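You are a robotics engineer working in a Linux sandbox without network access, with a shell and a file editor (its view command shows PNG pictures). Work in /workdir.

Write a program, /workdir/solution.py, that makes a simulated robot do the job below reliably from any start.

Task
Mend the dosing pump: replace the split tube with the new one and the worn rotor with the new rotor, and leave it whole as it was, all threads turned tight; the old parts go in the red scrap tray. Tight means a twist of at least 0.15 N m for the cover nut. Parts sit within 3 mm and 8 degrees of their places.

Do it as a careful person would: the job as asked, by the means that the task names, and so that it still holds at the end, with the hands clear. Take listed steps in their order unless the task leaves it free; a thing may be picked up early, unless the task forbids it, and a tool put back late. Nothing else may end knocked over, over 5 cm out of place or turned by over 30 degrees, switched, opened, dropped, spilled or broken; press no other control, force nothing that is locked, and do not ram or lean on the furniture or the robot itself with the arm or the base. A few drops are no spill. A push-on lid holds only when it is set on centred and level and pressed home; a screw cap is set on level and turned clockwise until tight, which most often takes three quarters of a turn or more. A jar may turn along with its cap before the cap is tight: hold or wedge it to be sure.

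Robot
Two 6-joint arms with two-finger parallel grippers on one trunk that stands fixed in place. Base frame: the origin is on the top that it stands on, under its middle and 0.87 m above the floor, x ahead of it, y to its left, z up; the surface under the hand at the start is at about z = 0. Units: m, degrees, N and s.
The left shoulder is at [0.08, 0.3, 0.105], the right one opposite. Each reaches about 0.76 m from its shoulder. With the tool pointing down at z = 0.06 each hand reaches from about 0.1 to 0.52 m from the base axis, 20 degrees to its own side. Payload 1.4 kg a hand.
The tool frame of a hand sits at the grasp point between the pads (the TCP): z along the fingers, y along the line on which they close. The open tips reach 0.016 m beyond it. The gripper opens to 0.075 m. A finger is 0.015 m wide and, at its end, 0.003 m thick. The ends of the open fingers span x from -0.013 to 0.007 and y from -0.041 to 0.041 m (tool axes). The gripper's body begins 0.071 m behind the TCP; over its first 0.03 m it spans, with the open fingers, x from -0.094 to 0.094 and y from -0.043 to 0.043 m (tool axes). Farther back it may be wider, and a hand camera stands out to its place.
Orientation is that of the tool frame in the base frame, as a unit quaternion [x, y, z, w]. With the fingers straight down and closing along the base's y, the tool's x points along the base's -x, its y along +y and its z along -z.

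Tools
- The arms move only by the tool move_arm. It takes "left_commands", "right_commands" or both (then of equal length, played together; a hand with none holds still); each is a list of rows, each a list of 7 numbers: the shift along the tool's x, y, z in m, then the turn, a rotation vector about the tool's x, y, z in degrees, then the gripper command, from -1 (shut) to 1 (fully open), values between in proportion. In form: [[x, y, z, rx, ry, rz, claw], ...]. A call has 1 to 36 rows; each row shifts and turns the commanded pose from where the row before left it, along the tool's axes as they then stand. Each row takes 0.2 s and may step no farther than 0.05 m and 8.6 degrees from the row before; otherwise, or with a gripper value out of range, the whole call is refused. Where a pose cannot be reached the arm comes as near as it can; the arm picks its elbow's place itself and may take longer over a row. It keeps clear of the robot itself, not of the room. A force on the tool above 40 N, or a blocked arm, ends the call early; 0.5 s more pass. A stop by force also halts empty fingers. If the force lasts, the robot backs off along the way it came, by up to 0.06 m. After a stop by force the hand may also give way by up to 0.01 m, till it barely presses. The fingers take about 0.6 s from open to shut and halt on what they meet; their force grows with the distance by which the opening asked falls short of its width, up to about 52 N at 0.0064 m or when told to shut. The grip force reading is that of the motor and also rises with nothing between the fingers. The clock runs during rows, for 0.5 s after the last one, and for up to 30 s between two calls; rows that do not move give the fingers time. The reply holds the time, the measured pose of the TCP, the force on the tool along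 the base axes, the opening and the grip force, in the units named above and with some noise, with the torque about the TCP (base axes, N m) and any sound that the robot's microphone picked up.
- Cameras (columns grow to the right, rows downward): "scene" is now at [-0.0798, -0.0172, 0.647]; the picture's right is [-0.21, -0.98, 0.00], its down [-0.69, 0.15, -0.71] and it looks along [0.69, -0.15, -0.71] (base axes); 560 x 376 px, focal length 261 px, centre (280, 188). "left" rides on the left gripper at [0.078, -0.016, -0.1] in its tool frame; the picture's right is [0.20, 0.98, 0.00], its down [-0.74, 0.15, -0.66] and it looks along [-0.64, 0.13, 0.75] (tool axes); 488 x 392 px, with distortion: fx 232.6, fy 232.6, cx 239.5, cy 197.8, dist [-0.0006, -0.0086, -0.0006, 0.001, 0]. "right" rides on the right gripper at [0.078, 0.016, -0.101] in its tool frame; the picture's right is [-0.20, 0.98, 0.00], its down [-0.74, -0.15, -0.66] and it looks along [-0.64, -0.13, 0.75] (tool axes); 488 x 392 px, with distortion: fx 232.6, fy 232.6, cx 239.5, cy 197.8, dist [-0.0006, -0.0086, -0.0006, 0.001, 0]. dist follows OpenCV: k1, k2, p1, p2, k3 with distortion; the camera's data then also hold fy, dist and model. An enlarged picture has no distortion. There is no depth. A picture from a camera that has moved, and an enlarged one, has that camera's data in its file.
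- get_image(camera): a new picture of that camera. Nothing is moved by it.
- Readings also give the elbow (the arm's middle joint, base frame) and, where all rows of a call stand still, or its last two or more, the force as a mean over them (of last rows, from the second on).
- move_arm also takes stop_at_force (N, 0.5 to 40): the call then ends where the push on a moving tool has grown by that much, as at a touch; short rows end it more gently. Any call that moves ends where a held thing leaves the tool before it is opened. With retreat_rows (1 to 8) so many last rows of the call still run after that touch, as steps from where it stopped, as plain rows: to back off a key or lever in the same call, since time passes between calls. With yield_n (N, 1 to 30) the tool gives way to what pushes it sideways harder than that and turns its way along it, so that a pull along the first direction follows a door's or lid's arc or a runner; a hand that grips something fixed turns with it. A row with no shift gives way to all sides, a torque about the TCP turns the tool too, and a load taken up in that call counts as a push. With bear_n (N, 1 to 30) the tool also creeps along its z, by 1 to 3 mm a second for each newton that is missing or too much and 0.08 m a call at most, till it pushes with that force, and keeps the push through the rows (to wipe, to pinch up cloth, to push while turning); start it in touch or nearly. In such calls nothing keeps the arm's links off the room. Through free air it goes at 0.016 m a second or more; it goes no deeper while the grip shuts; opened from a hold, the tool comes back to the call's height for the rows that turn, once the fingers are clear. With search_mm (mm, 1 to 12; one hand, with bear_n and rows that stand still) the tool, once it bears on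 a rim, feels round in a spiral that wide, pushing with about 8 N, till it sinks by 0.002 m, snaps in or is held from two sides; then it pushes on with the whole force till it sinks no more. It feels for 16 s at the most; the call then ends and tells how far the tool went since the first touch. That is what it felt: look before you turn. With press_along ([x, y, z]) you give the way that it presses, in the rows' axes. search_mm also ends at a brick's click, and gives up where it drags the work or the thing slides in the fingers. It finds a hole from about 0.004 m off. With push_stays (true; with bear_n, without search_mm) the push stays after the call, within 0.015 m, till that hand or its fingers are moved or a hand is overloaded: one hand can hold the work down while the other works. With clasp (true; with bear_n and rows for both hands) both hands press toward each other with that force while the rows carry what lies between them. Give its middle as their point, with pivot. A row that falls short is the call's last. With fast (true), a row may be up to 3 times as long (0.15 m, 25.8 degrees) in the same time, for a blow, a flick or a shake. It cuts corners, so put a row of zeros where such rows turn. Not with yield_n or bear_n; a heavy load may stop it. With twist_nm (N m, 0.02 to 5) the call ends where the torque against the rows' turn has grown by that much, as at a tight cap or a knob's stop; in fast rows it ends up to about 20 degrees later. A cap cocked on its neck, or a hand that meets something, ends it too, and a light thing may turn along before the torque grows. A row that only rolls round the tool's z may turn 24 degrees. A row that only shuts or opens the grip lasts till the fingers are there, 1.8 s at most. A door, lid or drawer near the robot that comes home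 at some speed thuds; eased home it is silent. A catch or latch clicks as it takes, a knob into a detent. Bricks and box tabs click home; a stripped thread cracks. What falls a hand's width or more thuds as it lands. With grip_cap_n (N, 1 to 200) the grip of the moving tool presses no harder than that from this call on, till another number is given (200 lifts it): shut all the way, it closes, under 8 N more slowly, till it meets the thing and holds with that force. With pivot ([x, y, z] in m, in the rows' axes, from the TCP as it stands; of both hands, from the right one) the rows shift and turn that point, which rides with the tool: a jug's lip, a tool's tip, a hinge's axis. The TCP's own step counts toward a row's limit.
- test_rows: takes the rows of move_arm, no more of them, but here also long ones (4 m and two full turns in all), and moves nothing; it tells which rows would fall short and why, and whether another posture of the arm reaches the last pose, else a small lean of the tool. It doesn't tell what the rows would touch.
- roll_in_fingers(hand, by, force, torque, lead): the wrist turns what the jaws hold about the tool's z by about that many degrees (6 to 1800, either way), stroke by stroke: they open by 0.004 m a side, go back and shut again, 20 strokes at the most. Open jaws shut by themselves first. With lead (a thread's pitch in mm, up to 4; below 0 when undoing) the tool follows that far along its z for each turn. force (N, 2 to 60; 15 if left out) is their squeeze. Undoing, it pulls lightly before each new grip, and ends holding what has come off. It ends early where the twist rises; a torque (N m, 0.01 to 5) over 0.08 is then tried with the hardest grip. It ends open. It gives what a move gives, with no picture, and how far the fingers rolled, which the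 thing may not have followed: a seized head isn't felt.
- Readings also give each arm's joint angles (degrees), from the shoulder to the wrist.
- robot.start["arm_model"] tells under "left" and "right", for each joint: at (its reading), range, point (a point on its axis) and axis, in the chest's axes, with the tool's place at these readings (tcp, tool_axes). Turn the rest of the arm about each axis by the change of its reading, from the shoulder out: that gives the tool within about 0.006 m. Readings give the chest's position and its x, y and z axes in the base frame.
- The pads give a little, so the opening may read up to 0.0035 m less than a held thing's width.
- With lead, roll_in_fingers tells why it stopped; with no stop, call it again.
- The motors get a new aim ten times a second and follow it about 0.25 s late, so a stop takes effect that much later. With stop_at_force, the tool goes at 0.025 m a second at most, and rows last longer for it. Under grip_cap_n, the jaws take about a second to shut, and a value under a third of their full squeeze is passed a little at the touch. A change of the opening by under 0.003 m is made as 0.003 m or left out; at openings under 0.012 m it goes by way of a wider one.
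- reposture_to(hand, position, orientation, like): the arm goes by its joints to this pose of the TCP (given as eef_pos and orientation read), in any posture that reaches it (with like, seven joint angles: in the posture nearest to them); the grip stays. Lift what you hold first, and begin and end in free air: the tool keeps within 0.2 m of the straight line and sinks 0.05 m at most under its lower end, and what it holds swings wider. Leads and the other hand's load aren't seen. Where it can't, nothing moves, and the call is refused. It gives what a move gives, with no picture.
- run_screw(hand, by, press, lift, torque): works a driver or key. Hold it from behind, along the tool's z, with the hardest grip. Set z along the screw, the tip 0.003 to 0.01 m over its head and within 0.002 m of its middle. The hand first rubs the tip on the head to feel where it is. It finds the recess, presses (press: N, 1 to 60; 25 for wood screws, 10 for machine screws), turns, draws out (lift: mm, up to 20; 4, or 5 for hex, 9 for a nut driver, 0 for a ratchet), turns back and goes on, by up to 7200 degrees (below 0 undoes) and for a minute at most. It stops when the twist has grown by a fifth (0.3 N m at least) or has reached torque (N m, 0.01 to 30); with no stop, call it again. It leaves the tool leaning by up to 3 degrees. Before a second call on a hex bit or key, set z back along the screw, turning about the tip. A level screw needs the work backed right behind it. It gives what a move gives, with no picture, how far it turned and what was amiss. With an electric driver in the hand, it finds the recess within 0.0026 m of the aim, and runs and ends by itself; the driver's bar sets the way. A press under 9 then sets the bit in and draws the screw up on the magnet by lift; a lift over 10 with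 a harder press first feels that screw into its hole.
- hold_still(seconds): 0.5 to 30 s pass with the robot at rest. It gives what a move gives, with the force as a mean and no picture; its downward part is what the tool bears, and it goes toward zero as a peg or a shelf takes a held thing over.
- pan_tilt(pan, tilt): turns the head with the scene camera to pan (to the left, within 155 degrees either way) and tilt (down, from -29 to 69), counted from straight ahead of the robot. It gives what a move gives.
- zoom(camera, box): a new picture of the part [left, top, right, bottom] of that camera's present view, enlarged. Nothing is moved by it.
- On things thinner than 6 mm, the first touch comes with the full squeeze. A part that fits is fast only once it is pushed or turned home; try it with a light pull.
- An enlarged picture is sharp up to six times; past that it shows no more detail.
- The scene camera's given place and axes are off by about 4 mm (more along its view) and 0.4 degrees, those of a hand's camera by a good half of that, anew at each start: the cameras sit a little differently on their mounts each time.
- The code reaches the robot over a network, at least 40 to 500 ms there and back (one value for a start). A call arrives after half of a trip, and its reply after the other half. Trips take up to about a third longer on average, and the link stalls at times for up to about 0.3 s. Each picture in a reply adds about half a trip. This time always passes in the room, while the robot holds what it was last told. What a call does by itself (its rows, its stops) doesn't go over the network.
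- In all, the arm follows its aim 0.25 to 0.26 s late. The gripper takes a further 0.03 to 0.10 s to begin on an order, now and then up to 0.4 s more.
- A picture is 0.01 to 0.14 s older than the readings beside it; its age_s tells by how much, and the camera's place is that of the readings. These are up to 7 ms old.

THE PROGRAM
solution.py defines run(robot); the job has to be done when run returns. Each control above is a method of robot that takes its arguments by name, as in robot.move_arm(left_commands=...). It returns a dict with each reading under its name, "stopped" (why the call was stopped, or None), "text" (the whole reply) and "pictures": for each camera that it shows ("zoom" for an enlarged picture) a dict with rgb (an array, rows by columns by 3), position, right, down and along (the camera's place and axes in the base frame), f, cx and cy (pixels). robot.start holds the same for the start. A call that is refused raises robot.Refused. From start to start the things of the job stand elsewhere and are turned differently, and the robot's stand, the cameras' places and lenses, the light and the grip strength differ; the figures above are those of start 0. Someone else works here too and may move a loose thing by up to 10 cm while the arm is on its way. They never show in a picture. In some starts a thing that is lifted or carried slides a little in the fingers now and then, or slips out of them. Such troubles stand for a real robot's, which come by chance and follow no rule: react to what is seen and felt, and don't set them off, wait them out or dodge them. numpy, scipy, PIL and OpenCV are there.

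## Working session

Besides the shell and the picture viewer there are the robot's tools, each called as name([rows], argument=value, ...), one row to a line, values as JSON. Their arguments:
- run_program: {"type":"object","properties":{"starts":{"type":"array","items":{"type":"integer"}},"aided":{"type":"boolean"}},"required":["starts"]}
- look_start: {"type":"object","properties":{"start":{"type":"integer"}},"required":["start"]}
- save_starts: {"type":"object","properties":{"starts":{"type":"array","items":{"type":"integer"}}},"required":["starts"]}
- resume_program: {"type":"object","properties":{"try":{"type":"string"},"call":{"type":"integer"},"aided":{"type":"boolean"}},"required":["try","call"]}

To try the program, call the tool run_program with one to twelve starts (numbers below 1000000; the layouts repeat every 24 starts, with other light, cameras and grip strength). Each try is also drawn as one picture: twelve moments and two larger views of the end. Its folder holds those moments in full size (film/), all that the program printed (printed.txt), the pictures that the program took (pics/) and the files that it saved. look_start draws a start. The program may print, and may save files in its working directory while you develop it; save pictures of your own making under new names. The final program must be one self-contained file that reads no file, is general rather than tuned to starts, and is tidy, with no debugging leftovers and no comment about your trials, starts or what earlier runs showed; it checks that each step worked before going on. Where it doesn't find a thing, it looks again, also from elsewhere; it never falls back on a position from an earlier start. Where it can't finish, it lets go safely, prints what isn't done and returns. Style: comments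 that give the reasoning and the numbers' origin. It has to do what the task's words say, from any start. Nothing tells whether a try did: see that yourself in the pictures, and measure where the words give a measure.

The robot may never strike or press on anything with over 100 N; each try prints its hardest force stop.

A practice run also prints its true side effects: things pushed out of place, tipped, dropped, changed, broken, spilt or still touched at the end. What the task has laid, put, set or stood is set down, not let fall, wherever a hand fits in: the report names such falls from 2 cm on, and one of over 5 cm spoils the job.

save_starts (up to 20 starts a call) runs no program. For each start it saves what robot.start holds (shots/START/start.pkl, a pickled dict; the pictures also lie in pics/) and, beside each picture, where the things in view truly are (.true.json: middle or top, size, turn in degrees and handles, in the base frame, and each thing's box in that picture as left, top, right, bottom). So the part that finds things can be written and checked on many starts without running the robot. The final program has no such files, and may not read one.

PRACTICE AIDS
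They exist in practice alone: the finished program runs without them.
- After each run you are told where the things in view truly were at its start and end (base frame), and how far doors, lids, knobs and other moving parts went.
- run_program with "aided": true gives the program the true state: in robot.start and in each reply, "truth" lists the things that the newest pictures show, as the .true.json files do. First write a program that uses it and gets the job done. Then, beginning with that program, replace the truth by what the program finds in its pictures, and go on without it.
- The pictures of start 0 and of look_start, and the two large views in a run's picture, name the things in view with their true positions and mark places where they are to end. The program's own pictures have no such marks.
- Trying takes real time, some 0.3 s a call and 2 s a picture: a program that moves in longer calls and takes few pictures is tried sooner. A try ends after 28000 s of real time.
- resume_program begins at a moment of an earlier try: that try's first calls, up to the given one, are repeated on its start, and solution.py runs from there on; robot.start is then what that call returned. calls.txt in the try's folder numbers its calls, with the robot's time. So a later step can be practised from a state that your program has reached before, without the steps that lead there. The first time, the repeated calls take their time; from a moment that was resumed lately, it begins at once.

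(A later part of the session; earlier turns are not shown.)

```bash
cd /workdir; wc -l src/*; cat tools/final.sh; cat tools/mk.sh; cat tools/off.py; cat tools/q28.py
```

```text
   11 src/0_head.txt
   75 src/a_geom.py
   71 src/b_solids.py
   75 src/c_models.py
  236 src/d_fit.py
  221 src/e_arm.py
  158 src/f_things.py
  765 src/g_job.py
 1612 total
#!/bin/sh
cd /workdir
cat src/0_head.txt src/[a-z]_*.py | grep -vE '^\s*(say|trace|checkpoint)\(' > solution.py
python3 - <<'Q'
import ast,re,collections
s=open('solution.py').read(); t=ast.parse(s)
for i,l in enumerate(s.split('\n'),1):
    if len(l)>120: print('long',i,len(l))
loads=collections.Counter(n.id if isinstance(n,ast.Name) else n.attr for n in ast.walk(t) if isinstance(n,(ast.Name,ast.Attribute)) and isinstance(n.ctx,ast.Load))
for n in ast.walk(t):
    k=n.name if isinstance(n,(ast.FunctionDef,ast.ClassDef)) else n.attr if isinstance(n,ast.Attribute) and isinstance(n.ctx,ast.Store) else n.id if isinstance(n,ast.Name) and isinstance(n.ctx,ast.Store) else None
    if k and not loads[k] and k not in('_','run','__init__'): print('unused',k,n.lineno)
for f in ast.walk(t):
    if isinstance(f,ast.FunctionDef):
        L={n.id for n in ast.walk(f) if isinstance(n,ast.Name) and isinstance(n.ctx,ast.Load)}
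        for k in {n.id for n in ast.walk(f) if isinstance(n,ast.Name) and isinstance(n.ctx,ast.Store)}|{a.arg for a in f.args.args}:
            if k not in L and k not in('_','self'): print('unused local',f.name,k)
print(len(s.split('\n')),'lines',[w for w in('truth','say(','trace(','six(','open(','pickle') if w in s])
Q
#!/bin/sh
# mk.sh [RUN_START step] : dev build, optionally resuming at a step
cd /workdir
if [ -n "$1" ]; then python3 - "$1" "$2" > tmp/resume.py <<'P'
import sys,glob,base64,pickle
r,s=sys.argv[1].split('_'); d=f'/workdir/runs/{int(r):03d}_start{s}'; b=open(f'{d}/state{sys.argv[2]}.pkl','rb').read()
print('import base64; RESUME=_pk.loads(base64.b64decode(%r))'%base64.b64encode(b)); print('try',d.split('/')[-1],'call',pickle.loads(b)['calls'],file=sys.stderr)
P
else echo "RESUME=None" > tmp/resume.py; fi
echo "SLIP=${SLIP:-None}; SEED=${SEED:-0}; LEFT=${LEFT:-0}" >> tmp/resume.py
cat src/[a-z]_*.py exp/dev.py tmp/resume.py ${MAIN:-exp/main.py} > solution.py; python3 -c "import ast;ast.parse(open('solution.py').read())"
"""offline Job from a checkpoint"""
import sys,glob,pickle,json; sys.path.insert(0,'/workdir/tools')
for f in sorted(glob.glob('/workdir/src/[a-z]_*.py')): exec(compile(open(f).read(),f,'exec'))
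np.set_printoptions(precision=3,suppress=True,linewidth=200)
def say(*a): pass
def trace(*a): pass
def truth(n): return ''
def six(T): return np.r_[T[:3,3]*1000,np.degrees(Rotation.from_matrix(T[:3,:3]).as_rotvec())].round(1)
class Fake:
    Refused=Exception
def job(run,k):
    r,s=run.split('_'); d=f'/workdir/runs/{int(r):03d}_start{s}'; S=pickle.load(open(f'{d}/state{k}.pkl','rb'))
    R=Fake(); st=dict(S['start']); st['pictures']={k:{a:(b if a!='rgb' else np.zeros(b,np.uint8)) for a,b in v.items()} for k,v in st['pictures'].items()}; R.start=st
    J=Job(R); by={t.name:t for t in (J.pump,J.tray,*J.parts)}
    for n,p in S['things'].items(): by[n].place=p
    J.fitted={by[n]:s for n,s in S['fitted'].items()}
    for a in J.arms: a.__dict__.update(S['arms'][a.name])
    J.head.wide.camera=S['head']; J.park=lambda arm:None; J.dir=d; J.S=S
    return J
def picture(path):
    j=json.load(open(path.replace('.png','.json'))); j['rgb']=cv2.imread(path)[...,::-1]; return j
"""plans of all steps with the old and the new hand model"""
from off import *
import off,time
from q11 import before
from q14 import trial
NEW=(off.BULK,off.TIPS)
OLD=(MM*np.array([*product(range(-95,6,20),range(-60,61,20),[-54]),*product((62,94),(-30,0,30),(-86,-118))]),corners(fingers(0.02,'')[1:]))
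def one(run):
    row=[]; ts=[]
    for off.BULK,off.TIPS in (OLD,NEW):
        out=[]; t0=time.time()
        for k,name in ((2,'cover'),(3,'old_rotor'),(4,'old_tube'),(5,'new_tube'),(6,'new_rotor'),(7,'cover'),(8,'nut')):
            try: J=job(run,k); pic=before(J)
            except Exception: continue
            J.head.photo=lambda *a:pic; J.latest=pic
            t=getattr(J,name); ok,log=trial(J,t,J.where(t),J.steps()[k][1]); out.append('%d:'%k+' '.join(log))
        row.append(out); ts.append(round(time.time()-t0))
    return '%s %s %s %s'%(run,ts,row[1],'' if row[0]==row[1] else 'WAS %s'%[a for a,b in zip(*row) if a!=b])
if __name__=='__main__':
    from multiprocessing import Pool
    for o in Pool(2).imap(one,sys.argv[1:]): print(o,flush=True)
```

```bash
cd /workdir; cat src/0_head.txt src/e_arm.py
```

```text
"""Mend the dosing pump: nut and cover off, worn rotor and split tube into the scrap tray, new tube and
rotor in, cover on, nut tight.

The arms' readings are off by millimetres and degrees, while the parts fit with about 1 mm of play.
So everything is measured against the things themselves: each has a model of a few convex solids,
whose outline is fitted to enlarged pictures. The head finds things on the bench; the camera on the
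working hand then sees the pump and the part in the fingers in one view, and the last millimetres go
by feel. Each step is checked by the grip's width, the arm's give or a new look, and what went wrong
is found again and taken anew.
"""



# ----------------------------------------------------------------------------------------------
# One arm with its hand and camera.
# ----------------------------------------------------------------------------------------------

class Trouble(Exception):
    """A step that did not work and can't be put right."""


JOINTS = [0, 1, 3, 4, 5, 6]  # the readings list seven joints, of which the third is not there
DOWN = pose(np.diag([-1.0, 1.0, -1.0]))
OPEN = 0.075
# Points 12 mm apart in the fingers' carriages, the camera and its stalk, in the tool frame.
BULK = MM * np.array([*product(np.linspace(-95, 5, 9), range(-60, 61, 12), (-54, -66)),
                      *product((62, 73, 84, 95), range(-36, 37, 12), range(-122, -85, 12)),
                      *product(range(14, 51, 12), (-12, 0, 12), (-100, -112))])


def hand_at(position, facing, lean=0.0):
    """Fingers down, the camera looking toward a heading, the tips leaning that way by lean."""
    return shift(*position) @ turn('z', facing) @ turn('y', -lean) @ DOWN


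class Arm(Eye):
    def __init__(self, robot, side):
        super().__init__(robot, side)
        start = robot.start
        model = start['arm_model'][side]
        self.rest = np.array(model['at'])[JOINTS]
        self.limits = np.array(model['range'], float)[JOINTS]
        self.limits[2, 0] = 31  # the elbow is straight at 13 degrees; this keeps 7 mm of stretch to make up for sag
        self.pivots, self.axes = np.array(model['point'])[JOINTS], unit(np.array(model['axis'])[JOINTS])
        self.chest = pose(np.array(start['chest axes']).T, start['chest position'])
        self.tool = pose(Rotation.from_matrix(np.array(model['tool_axes']).T).as_matrix(), model['tcp'])
        self.foot = moved(self.chest, self.pivots[0])
        self.note(start)
        self.mount = inverse(self.reading) @ self.wide.camera
        self.offset, self.skew = np.zeros(3), np.eye(3)
        self.jaw, self.aim = OPEN, self.reading
        self.load = self.hold = self.bite = None  # the thing in the fingers, its pose in the tool frame, its width

    def note(self, reply):
        side = self.name
        self.reading = pose(Rotation.from_quat(reply[side + '_orientation']).as_matrix(), reply[side + '_eef_pos'])
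        self.angles = np.array(reply[side + '_joint angles'])[JOINTS]
        self.width = reply[side + '_width']
        self.twist = -np.array(reply[side + '_wrist_torque']) @ self.reading[:3, 2]  # clockwise, seen from behind
        return reply

    # The motors' reading and the hand's true pose differ by an offset and a skew of some degrees. The
    # skew comes from the joints beyond the first, so it swings round with the arm. Both change slowly
    # with the posture, and each look at the pump renews them.
    @property
    def hand(self):
        return self.as_true(self.reading)

    def swing(self, position):
        return turn('z', self.bearing(position))[:3, :3]

    def as_true(self, reading):
        swing = self.swing(reading[:3, 3])
        return pose(swing @ self.skew @ swing.T @ reading[:3, :3], reading[:3, 3] + self.offset)

    def as_read(self, hand):
        swing = self.swing(hand[:3, 3] - self.offset)
        return pose(swing @ self.skew.T @ swing.T @ hand[:3, :3], hand[:3, 3] - self.offset)

    def is_at(self, hand):
        swing = self.swing(self.reading[:3, 3])
        self.offset = hand[:3, 3] - self.reading[:3, 3]
        self.skew = swing.T @ rigid(hand)[:3, :3] @ self.reading[:3, :3].T @ swing

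    def bearing(self, position):
        return heading(np.asarray(position)[:2] - self.foot[:2])

    def forward(self, angles):
        """The tool's pose at these joint angles, and its rate of change per radian of each."""
        frame, axes, pivots = self.chest, [], []
        turns = Rotation.from_rotvec(self.axes * np.radians(angles - self.rest)[:, None]).as_matrix()
        for axis, pivot, rotation in zip(self.axes, self.pivots, turns):
            axes.append(frame[:3, :3] @ axis)
            pivots.append(moved(frame, pivot))
            frame = frame @ pose(rotation, pivot - rotation @ pivot)
        frame = frame @ self.tool
        return frame, np.vstack([np.cross(axes, frame[:3, 3] - np.array(pivots)).T, np.transpose(axes)])

    def solve(self, hand):
        """Joint angles for a true pose, and the degrees left to the nearest joint's end."""
        goal = self.as_read(hand)
        angles = self.rest.copy()
        swing = self.bearing(goal[:3, 3])
        angles[0] += np.sign(self.axes[0, 2]) * (swing - self.bearing(moved(self.chest, self.tool[:3, 3])))
        angles[5] = np.sign(self.axes[5, 2]) * wrap(heading(goal[:3, 1]) - 90 - swing)
        for _ in range(25):
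            frame, rates = self.forward(angles)
            miss = np.r_[goal[:3, 3] - frame[:3, 3], Rotation.from_matrix(goal[:3, :3] @ frame[:3, :3].T).as_rotvec()]
            if np.abs(miss).max() < 2e-5:
                angles[5] = wrap(angles[5])
                return angles, float(np.minimum(angles - self.limits[:, 0], self.limits[:, 1] - angles).min())
            step = np.degrees(np.linalg.solve(rates.T @ rates + 1e-6 * np.eye(6), rates.T @ miss))
            angles += step * min(1.0, 25 / np.abs(step).max())
        return angles, -90.0

    def play(self, steps, **options):
        """Go through steps, each a pose (as read) to aim at or a width to set the jaw to. False if stopped."""
        rows, limits = [], np.array([0.048, 8.4]) * (3 if options.get('fast') else 1)  # just within a row's limits
        for step in steps:
            if np.ndim(step) == 0:
                self.jaw, step = step, self.aim
            for there in straight(self.aim, step, *limits):
                change, self.aim = inverse(self.aim) @ there, there
                spin = Rotation.from_matrix(change[:3, :3]).as_rotvec(degrees=True)
                rows.append([round(float(v), 6) for v in (*change[:3, 3], *spin, 2 * self.jaw / OPEN - 1)])
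        for first in range(0, len(rows), 36):
            reply = self.note(self.robot.move_arm(**{self.name + '_commands': rows[first:first + 36]}, **options))
            if reply['stopped'] or 'out of reach' in reply['text']:
                self.aim = self.reading
                break
        return not reply['stopped']

    def line(self, hand, step=0.015):
        return self.play(straight(self.aim, self.as_read(hand), step, 6))

    def settle(self, hand, within=0.7 * MM):
        """Sag and friction leave the tool off its aim, so add what is missing. False if it is blocked."""
        short = np.zeros(3)
        for _ in range(4):
            distance, angle = apart(self.hand, hand)
            if distance < within and angle < 0.5:
                break
            self.aim = self.reading
            self.line(hand)
            short += (hand - self.hand)[:3, 3]
            if np.linalg.norm(short) > 0.014:  # more than sag explains, and 10 N on whatever is in the way
                return False
        self.aim = self.as_read(hand)
        return True

    def lag(self):
        """How far the tool stays above its aim: beyond 4 mm or so it rests on something."""
        return self.reading[2, 3] - self.aim[2, 3]

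    def touch_down(self, depth):
        """Go down by 6 mm, or 4 N, at a time until the hand rests on something or has gone that deep."""
        for _ in np.arange(0, depth, 0.006):
            if not self.line(shift(z=-0.006) @ self.as_true(self.aim), step=0.004) or self.lag() > 0.005:
                break

    def spare(self, *hands):
        return min(self.solve(hand)[1] for hand in hands)

    def lowest(self):
        """The points of the hand and its load, in the tool frame."""
        points = np.vstack([corners(fingers(OPEN, '')[1:]), BULK])
        return np.vstack([points, moved(self.hold, self.load.points)]) if self.load else points

    def aloft(self, hand, height):
        """The pose above this one, tipped outward no more than the wrist needs, that clears a height."""
        points = self.lowest()
        wrist = moved(hand, (0, 0, -0.165))  # where the last two joints' axes meet
        about = shift(*hand[:3, 3]) @ turn('z', self.bearing(wrist))
        for tip in range(0, 50, 4):
            tipped = about @ turn('y', -tip) @ inverse(about) @ hand
            tipped = shift(z=max(0.0, height - moved(tipped, points)[:, 2].min())) @ tipped
            if self.spare(tipped) > 2:
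                return tipped
        raise Trouble('a place is out of the %s arm\'s reach' % self.name)

    def travel(self, hand, height):
        """Rise, go over by the joints, which keeps each within its range, and come down on a true pose."""
        first, last = (self.solve(self.aloft(end, height))[0] for end in (self.hand, hand))
        stops = [self.angles]
        for share in np.linspace(0, 1, 5):
            over = self.forward(first + (last - first) * share)[0]
            stops.append(self.solve(self.aloft(self.as_true(over), height))[0])
        stops.append(self.solve(hand)[0])
        path = [self.forward(a + (b - a) * k)[0] for a, b in zip(stops, stops[1:]) for k in np.linspace(0, 1, 60)]
        effort = np.cumsum([0] + [max(d / 0.03, a / 7) for d, a in map(apart, path, path[1:])])
        marks = np.linspace(0, effort[-1], int(effort[-1]) + 2)[1:]
        self.aim = path[0]
        steps = [path[min(len(path) - 1, i)] for i in np.searchsorted(effort, marks)]
        return self.play(steps) and self.settle(hand, 0.002)

    def grip(self, width):
        self.play([width])
        return self.width

    def camera(self):
        return self.hand @ self.mount

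    def photo(self, points, margin):
        picture = super().photo(points, margin)
        picture.blind = [(fingers(self.width, 'hidden'), inverse(self.mount))]
        return picture

    def carried(self):
        return [(self.load.solids, self.hand @ self.hold)] if self.load else []

    def look(self, solids, guess, others, reach, spread):
        """Fit a thing in a new picture, and if that goes badly in a wider one: its pose and share."""
        best = (guess, 0.0)
        for reach, spread in ((reach, spread), (reach + 0.02, np.maximum(spread, (5, 5, 5, 10, 10, 10)))):
            picture = self.photo(moved(guess, corners(solids)), max(reach, 0.008))
            result = fit(picture, solids, guess, others, reach, spread)
            trace('look', picture, solids, result[0], others, result[1])
            if result[1] > best[1] + 0.05:
                best = result
            if best[1] > CLEAR:
                break
        return best

    def calibrate(self):
        """The camera sits a few millimetres off its given place; the fingertips show by how much."""
        tips = fingers(self.width, 'black')
        picture = super().photo(moved(self.hand, corners(tips[1::2])), 0.01)
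        place, share = fit(picture, tips, self.hand, reach=0.007, spread=(0.01, 0.01, 0.01, 4, 4, 4))
        trace('calibrate', picture, tips, place, [], share, ((inverse(self.hand) @ place)[:3, 3] / MM).round(1))
        if share > 0.6:
            self.mount = inverse(place) @ self.camera()
        return share > 0.6
```

```bash
cd /workdir; sed -n 1,400p src/g_job.py
```

```text
# ----------------------------------------------------------------------------------------------
# The job.
# ----------------------------------------------------------------------------------------------

class Missed(Exception):
    """A step went wrong in a way that a fresh look at that thing, if one is named, and a new try can mend."""

    def __init__(self, thing=None):
        super().__init__()
        self.thing = thing


PINCH = 0.008  # the pads hold a thing this far beyond the TCP
NUT_PINCH = (0, 0, 11)  # mm, high enough for the fingertips to clear the cover's knob
NUT_WIDTH = 0.029
OFF_NUT = 0.044  # an opening that passes round the nut, and the 38 mm knob below it
STUD_TOP = 0.102  # as in the pump's model
ABOVE_ALL = 0.12  # the whole pump is 0.109 high
LEANS = (0, 6, 12, 18, 24, 30, -8, -16)  # the farther out, the more the wrist needs the hand to lean
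STEEP_LEANS = (-24, -32, 34, 38, 42, 46)  # these give too flat a view to fit a part, but will do to fetch it
# Points along the edges of the fingers, which open 10 mm to either side of what they take.
TIPS = np.vstack([np.linspace(*np.split(wedge.points, 2), 5).reshape(-1, 3) for wedge in fingers(0.02, '')[1:]])
TIPPED = 60  # a thing that is tilted less than this can be taken and put down as if it stood
# The reading of the twist includes about 0.1 N m of the wrist's friction, so this leaves twice the
# 0.15 N m that are asked for. From 0.65 N m on the whole pump would turn on the bench.
TIGHT = 0.45
Stroke = namedtuple('Stroke', 'lean first last')  # the hand's lean on the nut, and its headings in the pump's frame


def pinch(point, facing, roll=0):
    """A point of a thing (mm), with the y axis along which the fingers close on it."""
    return shift(*np.array(point) * MM) @ turn('x', roll) @ turn('z', facing)


def grasp_of(thing, hold, lean, attitude=np.eye(4)):
    """The hand's pose in the frame of a thing that lies in this attitude; the tips stay 4 mm off the ground."""
    up = attitude[2, :3]
    if tilt(attitude) > TIPPED:
        lean += heading((up @ hold[:3, 2], -up @ hold[:3, 0]))
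    grasp = hold @ turn('y', -lean) @ DOWN @ shift(z=-PINCH)
    return shift(*up * max(0.0, 0.004 + (thing.points @ up).min() - (moved(grasp, TIPS) @ up).min())) @ grasp


# The tube has 1 mm of play. It passes the top of the wall, 13 mm up, held back from it, and then
# slides down against the wall to pass the ribs behind its bar, 8 mm up.
BY_TAB = dict(gates=((19, -1.3), (10, 0.2)),
              holds=[(pinch((0, -51.5, 27), facing), 26 if facing % 180 else 11) for facing in (0, 180, 90, 270)])
# The shaft's square begins 22 mm up. A rotor that has fallen over is taken by its ends or its faces.
BY_HUB = dict(period=180, rolls=(0, 90, -90, 180), gates=((27, 0),),
              holds=[(pinch((0, 0, 17), facing), 51 if facing % 180 else 20) for facing in (0, 180, 90, 270)]
              + [(pinch((0, 0, 12), facing, 90), 24) for facing in (0, 180)])
# The cover's hole meets the stud 28 mm up, and its skirt the wall 13 mm up.
BY_KNOB = dict(gates=((34, 0), (18, 0)),
               holds=[(pinch((0, 0, 41.5), 90 + turned), 38) for turned in sorted(range(-160, 181, 20), key=abs)])
# The nut meets the stud 11 mm up.
BY_RIM = dict(period=10, rolls=(0, 90, -90, 180), seat=NUT_SEAT, gates=((17, 0),),
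              holds=[(pinch(NUT_PINCH, facing), 29) for facing in range(0, 360, 18)]
              + [(pinch((0, 0, 9), facing, 90), 18) for facing in (0, 180)])


class Job:
    """What is known of the bench, and the steps of the job."""

    def __init__(self, robot):
        self.robot = robot
        self.head = Eye(robot, 'scene')
        self.right, self.left = self.arms = Arm(robot, 'right'), Arm(robot, 'left')
        self.pump = Thing('dosing pump', PUMP, 'blue', 0.25)
        self.tray = Thing('scrap tray', TRAY, 'red', 0.3, period=180)
        self.new_tube = Thing('new tube', NEW_TUBE, 'pale', 0.04, **BY_TAB)
        self.old_tube = Thing('split tube', OLD_TUBE, 'brown', 0.04, **BY_TAB)
        self.new_rotor = Thing('new rotor', NEW_ROTOR, 'orange', 0.07, **BY_HUB)
        self.old_rotor = Thing('worn rotor', OLD_ROTOR, 'black', 0.07, **BY_HUB)
        self.cover = Thing('pump cover', COVER, 'blue', 0.06, **BY_KNOB)
        self.nut = Thing('cover nut', NUT, 'black', 0.05, **BY_RIM)
        self.parts = (self.new_tube, self.old_tube, self.new_rotor, self.old_rotor, self.cover, self.nut)
        # The parts that are on the pump, each with its pose in the pump's frame.
        self.fitted = {thing: thing.seat for thing in (self.old_tube, self.old_rotor, self.cover, self.nut)}
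        self.ready = set()  # the arms that have had their first look at the pump
        self.before = self.latest = None  # the head's first and last picture of the whole bench
        self.shunned = []  # poses of a hand at which its arm was blocked

    # Looking ----------------------------------------------------------------------------------

    def assembly(self, but=None):
        return PUMP + [solid for thing, seat in self.fitted.items() if thing is not but
                       for solid in placed(thing.solids, seat)]

    def holder(self, thing):
        return next((arm for arm in self.arms if arm.load is thing), None)

    def where(self, thing):
        arm = self.holder(thing)
        if arm:
            return arm.hand @ arm.hold
        return self.pump.place @ self.fitted[thing] if thing in self.fitted else thing.place

    def loose(self, *but):
        """The things that lie on the bench, as far as they have been found."""
        return [thing for thing in (self.pump, self.tray, *self.parts)
                if thing.place is not None and thing not in (*self.fitted, *but) and not self.holder(thing)]

    def around(self, thing, place):
        """The other things that can hide or hinder one at a place; the tray's model is solid up to its rim."""
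        return [other for other in (*self.loose(thing), *self.fitted)
                if other is not thing and not (other is self.tray and self.in_tray(thing, place))]

    def in_tray(self, thing, place):
        return np.all(np.abs(moved(inverse(self.tray.place) @ place, thing.points)[:, :2]) < TRAY_FLOOR + 0.01)

    def park(self, arm):
        """Beside the bench, out of the head's view and of the other arm's way."""
        facing = 40 * np.sign(arm.foot[1])
        rest = hand_at(arm.foot * (1, 1, 0) + moved(turn('z', facing), (0.26, 0, 0.16)), facing, 12)
        if apart(arm.hand, rest)[0] > 0.03:
            arm.travel(rest, ABOVE_ALL)

    def overview(self):
        """The whole bench with the arms out of the way. A load isn't taken aside for it; then the last one serves."""
        if not any(arm.load for arm in self.arms):
            for arm in self.arms:
                self.park(arm)
            self.latest = self.head.photo(OVERVIEW, 0.03)
        return self.latest

    def astray(self, thing):
        """Whether a thing that is looked for may have fallen, and lie anyhow."""
        return thing in self.parts and thing.place is not None

    def on_seat(self, eye, thing):
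        """What is lost over the pump mostly slides down onto its seat, or nearly: its pose and share there."""
        within = inverse(self.pump.place) @ thing.place
        if np.hypot(*within[:2, 3]) > 0.03:
            return None, 0.0
        guess = self.pump.place @ thing.seat @ shift(z=0.003) @ turn('z', heading(within[:3, 0]))
        close = eye.photo(moved(guess, thing.points), 0.03)
        place, share = fit(close, thing.solids, guess, [(self.assembly(), self.pump.place)], 0.012, (9, 9, 9, 9, 9, 1))
        trace('seat', close, thing.solids, place, [], thing.name, share, six(inverse(guess) @ place), truth(thing.name))
        return place, share

    def search(self, eye, thing):
        """Look over the whole bench for a thing, then closely at each likely spot: its pose and share."""
        solids, astray = self.assembly() if thing is self.pump else thing.solids, self.astray(thing)
        rolls = thing.rolls if astray else (0,)
        overview = eye.photo(OVERVIEW, 0.03)
        spots = list(likely_places(overview, coloured(overview, thing), thing.paint, thing, solids, rolls))
        if astray and eye is self.head:
            spots += likely_places(overview, changed(overview, self.before, thing), '', thing, solids, rolls)
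        # Old and new parts have the same shape, so a fit right where another part lies is taken for that one.
        taken = [other.centre() for other in self.loose(thing, self.tray, self.pump) if astray]
        best = self.on_seat(eye, thing) if astray else (None, 0.0)
        for _, groups in sorted(spots, key=lambda one: -one[0]):
            if best[1] > CLEAR:
                break
            close = eye.photo(moved(groups[0][0], thing.points), 0.03)
            place, share = identify(close, thing, solids, groups, self.pump.place if astray else None)
            trace('search', close, solids, groups[0][0] if place is None else place, [], thing.name, _, [len(g) for g in groups], share, '' if place is None else (moved(place, thing.middle).round(3).tolist(), round(heading(place[:3, 0])), round(tilt(place))), truth(thing.name))
            if share > best[1] and all(np.linalg.norm(moved(place, thing.middle) - other) > 0.015 for other in taken):
                best = (place, share)
        return best

    def find(self, thing):
        """Search with the head, then with each hand from its side of the bench, to see behind things.

        With all the poses open to a fallen thing, the pump's edges can pass for it; so that needs a clear fit.
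        """
        best = (None, SEEN)
        for eye in (self.head, *self.arms):
            for arm in self.arms:
                self.park(arm)
            if eye in self.arms:
                side = np.sign(eye.foot[1])
                eye.travel(eye.aloft(hand_at((0.38, 0.22 * side, 0), -75 * side), 0.17), ABOVE_ALL)
            best = max(best, self.search(eye, thing), key=lambda one: one[1])
            if best[1] > (CLEAR if self.astray(thing) else SEEN):
                break
        if best[0] is None:
            raise Trouble('the %s is not to be found' % thing.name)
        thing.place = best[0]

    def sight_pump(self, arm, reach=0.004):
        """Learn from the pump where the hand truly is."""
        place, share = arm.look(self.assembly(), self.pump.place, arm.carried(), reach, (6, 6, 6, 15, 15, 15))
        say('pump', share, six(inverse(self.pump.place) @ place))
        if share < SEEN:
            raise Missed(self.pump)
        arm.is_at(self.pump.place @ inverse(place) @ arm.hand)

    def sight(self, arm, thing, reach=0.004):
        """Renew where a thing is for this hand."""
        if thing in self.fitted:
            return self.sight_pump(arm, reach)
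        others = arm.carried() + [(other.solids, self.where(other)) for other in self.around(thing, thing.place)]
        place, share = arm.look(thing.solids, thing.place, others, reach, (2, 2, 8, 15, 15, 6))
        say('sight', thing.name, share, six(inverse(thing.place) @ place))
        if share < SEEN:
            raise Missed(thing)
        thing.place = place

    def sight_load(self, arm):
        """Renew how the thing sits in the fingers, as it may have slid."""
        self.check_load(arm)
        guess = arm.hand @ arm.hold
        place, share = arm.look(arm.load.solids, guess, [(self.assembly(), self.pump.place)], 0.004, (1, 1, 1, 2, 2, 2))
        say('load', arm.load.name, share, six(inverse(guess) @ place))
        if share > SEEN - 0.05:  # the fingers' shadow dulls some edges; without a fit, the last one stands
            arm.hold = inverse(arm.hand) @ place

    def check_seated(self, arm, thing):
        """Look at a fitted part by itself. If it isn't home, note how it sits and have the step done again."""
        self.sight_pump(arm)
        home, others = self.where(thing), [(self.assembly(thing), self.pump.place)]
        place, share = arm.look(thing.solids, home, others, 0.004, (0.5, 0.5, 2, 2, 2, 4))
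        say('seated', thing.name, share, six(inverse(self.where(thing)) @ place), truth(thing.name), truth('dosing pump'))
        if share < SEEN:
            raise Missed()
        distance, angle = apart(home @ shift(*thing.middle), place @ shift(*thing.middle))
        if distance > 0.003 or angle > 6:  # the job allows 3 mm and 8 degrees
            self.fitted[thing] = inverse(self.pump.place) @ place
            raise Missed()

    def get_ready(self, arm):
        """Clear the way for an arm; the first time, it also checks its camera and its readings."""
        self.park(self.left if arm is self.right else self.right)
        if arm in self.ready:
            return
        axis = self.pump.place[:3, 3]
        for aside in (0, 35, -35):
            arm.travel(arm.aloft(hand_at(axis, arm.bearing(axis) + aside), 0.14), 0.135)
            if arm.calibrate():
                break
        self.sight_pump(arm, 0.03)
        self.ready.add(arm)

    # Planning ---------------------------------------------------------------------------------

    def attitude(self, thing):
        """How a thing is to be put down: upright, unless it is tipped over."""
        place = self.where(thing)
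        return place if tilt(place) > TIPPED else turn('z', heading(place[:3, 0]))

    def free_spots(self, thing, near, attitude):
        """Places on the bare bench with room for a thing, turned any way about z, the best first."""
        overview = self.overview()
        bare = bare_bench(overview)
        if thing in self.loose():
            bare |= covered(overview, thing.body(), 0.012)
        for other in self.loose(thing):
            bare &= 1 - covered(overview, other.body() * (1, 1, 0), 0)
        free = cv2.distanceTransform(np.pad(bare, 1), cv2.DIST_L2, 5)[1:-1, 1:-1] * CELL
        way = np.linalg.norm(BENCH - near[:2], axis=2)
        spots = []
        for turned in range(-150, 181, 30):
            lying = thing.lying(turn('z', turned) @ attitude)
            shape = np.zeros((61, 61), np.uint8)
            cv2.fillConvexPoly(shape, cv2.convexHull(np.int32(moved(lying, thing.points)[:, 1::-1] / CELL + 30.5)), 1)
            room = cv2.erode(free, shape)
            # 3 cm all round is plenty, and wider stretches are better kept for what comes later.
            cost = np.maximum(6 * (0.03 - room), 0.7 * (room - 0.03)) + abs(turned) / 3000 + way / 3
            cost[room < 0.008] = np.inf
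            for _ in range(12):
                if np.isfinite(cost.min()):
                    spot = BENCH[np.unravel_index(cost.argmin(), cost.shape)]
                    spots.append((cost.min(), shift(*spot) @ lying))
                    cost[np.linalg.norm(BENCH - spot, axis=2) < 0.04] = np.inf
        return [spot for _, spot in sorted(spots, key=lambda one: one[0])]

    def scrap_spots(self, thing):
        """Places on the scrap tray's floor, which is 4 mm up, those with most room round them first."""
        others = [moved(inverse(self.tray.place), other.body())[:, :2]
                  for other in self.loose(thing, self.tray, self.pump)]
        spots, lying = [], thing.lying(self.attitude(thing))
        for x, y, yaw in product((-0.03, 0, 0.03), np.arange(-0.075, 0.076, 0.015), range(0, 360, 30)):
            spot = shift(x, y, 0.004) @ turn('z', yaw) @ lying
            rim = cv2.convexHull(moved(spot, thing.points)[:, :2].astype(np.float32))
            room = (TRAY_FLOOR - np.abs(rim[:, 0])).min()
            for point in np.vstack([*others, (1, 1)])[::15]:
                room = min(room, -cv2.pointPolygonTest(rim, tuple(map(float, point)), True))
            # The rotor goes first, and to one end, which leaves room for the tube.
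            if room > 0.006 and (thing is self.old_tube or abs(y) > 0.055):
                spots.append((room, self.tray.place @ spot))
        return [spot for _, spot in sorted(spots, key=lambda one: -one[0])]

    def seats(self, thing):
        return [self.pump.place @ thing.seat @ turn('z', yaw) for yaw in range(0, 360, thing.period)]

    def headroom(self, place):
        """How far a thing has to go straight up from a place: off the stud, or over the tray's rim."""
        if np.linalg.norm((place - self.pump.place)[:2, 3]) < 0.02:
            return max(STUD_TOP + 0.006 - place[2, 3], 0.01)
        return 0.045

    def serves(self, thing, place, arm, grasp, width):
        """Whether an arm can take or leave a thing there with that grasp, and touch nothing else."""
        hand = place @ grasp
        body, tips = moved(hand, BULK), moved(hand, TIPS + np.sign(TIPS) * (0, width / 2, 0))
        points = moved(place, thing.points)
        # The hand keeps off the bench and the arms' feet.
        if body[:, 2].min() < min(0, points[:, 2].min()) + 0.008:
            return False
        if any(np.linalg.norm((body - one.foot)[:, :2], axis=1).min() < 0.075 for one in self.arms):
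            return False
        # The leaflet stands behind everything else, 0.56 m ahead or more, and leans back by 0.55 in 1.
        if (body[:, 0] - 0.55 * body[:, 2]).max() > max(0.56, points[:, 0].max()):
            return False
        # Leaning sideways by over 37 degrees, the lower finger would meet the bench first.
        if abs(hand[2, 1]) > 0.6 or any(np.all(np.less(apart(hand, other), (0.03, 10))) for other in self.shunned):
            return False
        if any(other.touches(self.where(other), body, 0.008) or other.touches(self.where(other), tips, MM)
               for other in self.around(thing, place)) or self.tray.touches(self.tray.place, body, 0.008):
            return False
        return arm.spare(hand, shift(z=self.headroom(place)) @ hand) > 4

    def grasps(self, thing, attitude, places, leans):
        """Each arm, grasp and width that serve at one of some places: the nearer arm and the least lean first."""
        arms = sorted(self.arms, key=lambda arm: np.linalg.norm(places[0][:3, 3] - arm.foot))
        ways = [(arm, grasp_of(thing, hold, lean, attitude), width * MM)
                for arm, lean, (hold, width) in product(arms, leans, thing.holds)]
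        return [way for way in ways if any(self.serves(thing, place, *way) for place in places)]

    def plan(self, thing, ways, goals):
        """The first of these ways that serves at a goal too, and that goal; None if there is none."""
        for first in range(0, len(goals), 12):
            for way, goal in product(ways, goals[first:first + 12]):
                if self.serves(thing, goal, *way):
                    return *way, goal
        return None

    # Taking and leaving -----------------------------------------------------------------------

    def reach_round(self, arm, thing, grasp, width):
        """Bring the open fingers round a thing, looking again on the way down."""
        self.get_ready(arm)
        arm.grip(min(OPEN, width + 0.02))
        start = self.where(thing)
        just_over = moved(start, thing.points)[:, 2].max() - (start @ grasp @ shift(z=PINCH))[2, 3] + 0.012
        across = (start @ grasp)[:3, 1]
        away = (UP - across * across[2]) / (1 - across[2] ** 2)  # upward, but square to the way the fingers close
        for height, reach in ((max(self.headroom(start), just_over + 0.01), 0.03), (just_over, 0.004), (0, 0.004)):
            start = self.where(thing)
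            hand = shift(*away * height) @ start @ grasp
            if not (arm.travel(arm.aloft(hand, 0), ABOVE_ALL) if height > just_over else arm.settle(hand)):
                self.shunned.append(start @ grasp)
                raise Missed()
            self.sight(arm, thing, reach)
            if apart(start, self.where(thing))[0] > reach + 0.005:  # it has been moved
                raise Missed()
        arm.settle(self.where(thing) @ grasp)

    def take(self, arm, thing, grasp, width):
        """Shut and lift. The pads' give reads up to 3.5 mm short, so a width within 4 mm is the right one."""
        if abs(arm.grip(0) - width) > 0.004:
            raise Missed(thing)
        thing.place = self.where(thing)
        self.fitted.pop(thing, None)
        arm.load, arm.hold, arm.bite = thing, inverse(arm.hand) @ thing.place, arm.width
        arm.hold[1, 3] -= (arm.hold @ grasp @ shift(z=PINCH))[1, 3]  # the fingers centre what they close on
        arm.line(shift(z=self.headroom(thing.place)) @ arm.as_true(arm.aim), step=0.006)
        say('lifted', thing.name, arm.lag(), arm.width, truth(thing.name))
        self.check_load(arm)

    def check_load(self, arm):
        """Fingers that have closed beyond their first bite have lost what they held."""
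        if arm.width < arm.bite - 0.004:
            thing, arm.load = arm.load, None
            thing.place = arm.hand @ arm.hold
            say('LOST', thing.name, truth(thing.name))
            raise Missed(thing)

    def let_go(self, arm):
        """Ease the push, open just enough to clear the thing, and rise."""
        arm.line(shift(z=arm.lag() - 0.002) @ arm.as_true(arm.aim))
        thing, arm.load = arm.load, None
        thing.place = arm.hand @ arm.hold
        arm.grip(min(OPEN, arm.bite + 0.016))
        arm.line(shift(z=max(self.headroom(thing.place), 0.03)) @ arm.hand, step=0.01)

    def carry(self, arm, place):
        """Take the load to a place, passing 1 cm over the pump's stud."""
        arrived = arm.travel(place @ inverse(arm.hold), STUD_TOP + 0.01)
        self.check_load(arm)
        if not arrived:
            self.shunned.append(shift(z=-self.headroom(place)) @ place @ inverse(arm.hold))
            raise Missed()

    def set_down(self, arm, goal, base=None):
        """Lower the load by feel; base is the thing that it goes into, which gets a last look."""
        thing = arm.load
        self.carry(arm, shift(z=0.045) @ goal)
        self.sight_load(arm)
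        if base:
            within = inverse(base.place) @ goal
            self.sight(arm, base, 0.025)
            goal = base.place @ within
        if not arm.settle(shift(z=0.012) @ goal @ inverse(arm.hold), 0.0015):
            self.shunned.append(goal @ inverse(arm.hold))
            raise Missed()
        arm.touch_down(0.036)
```

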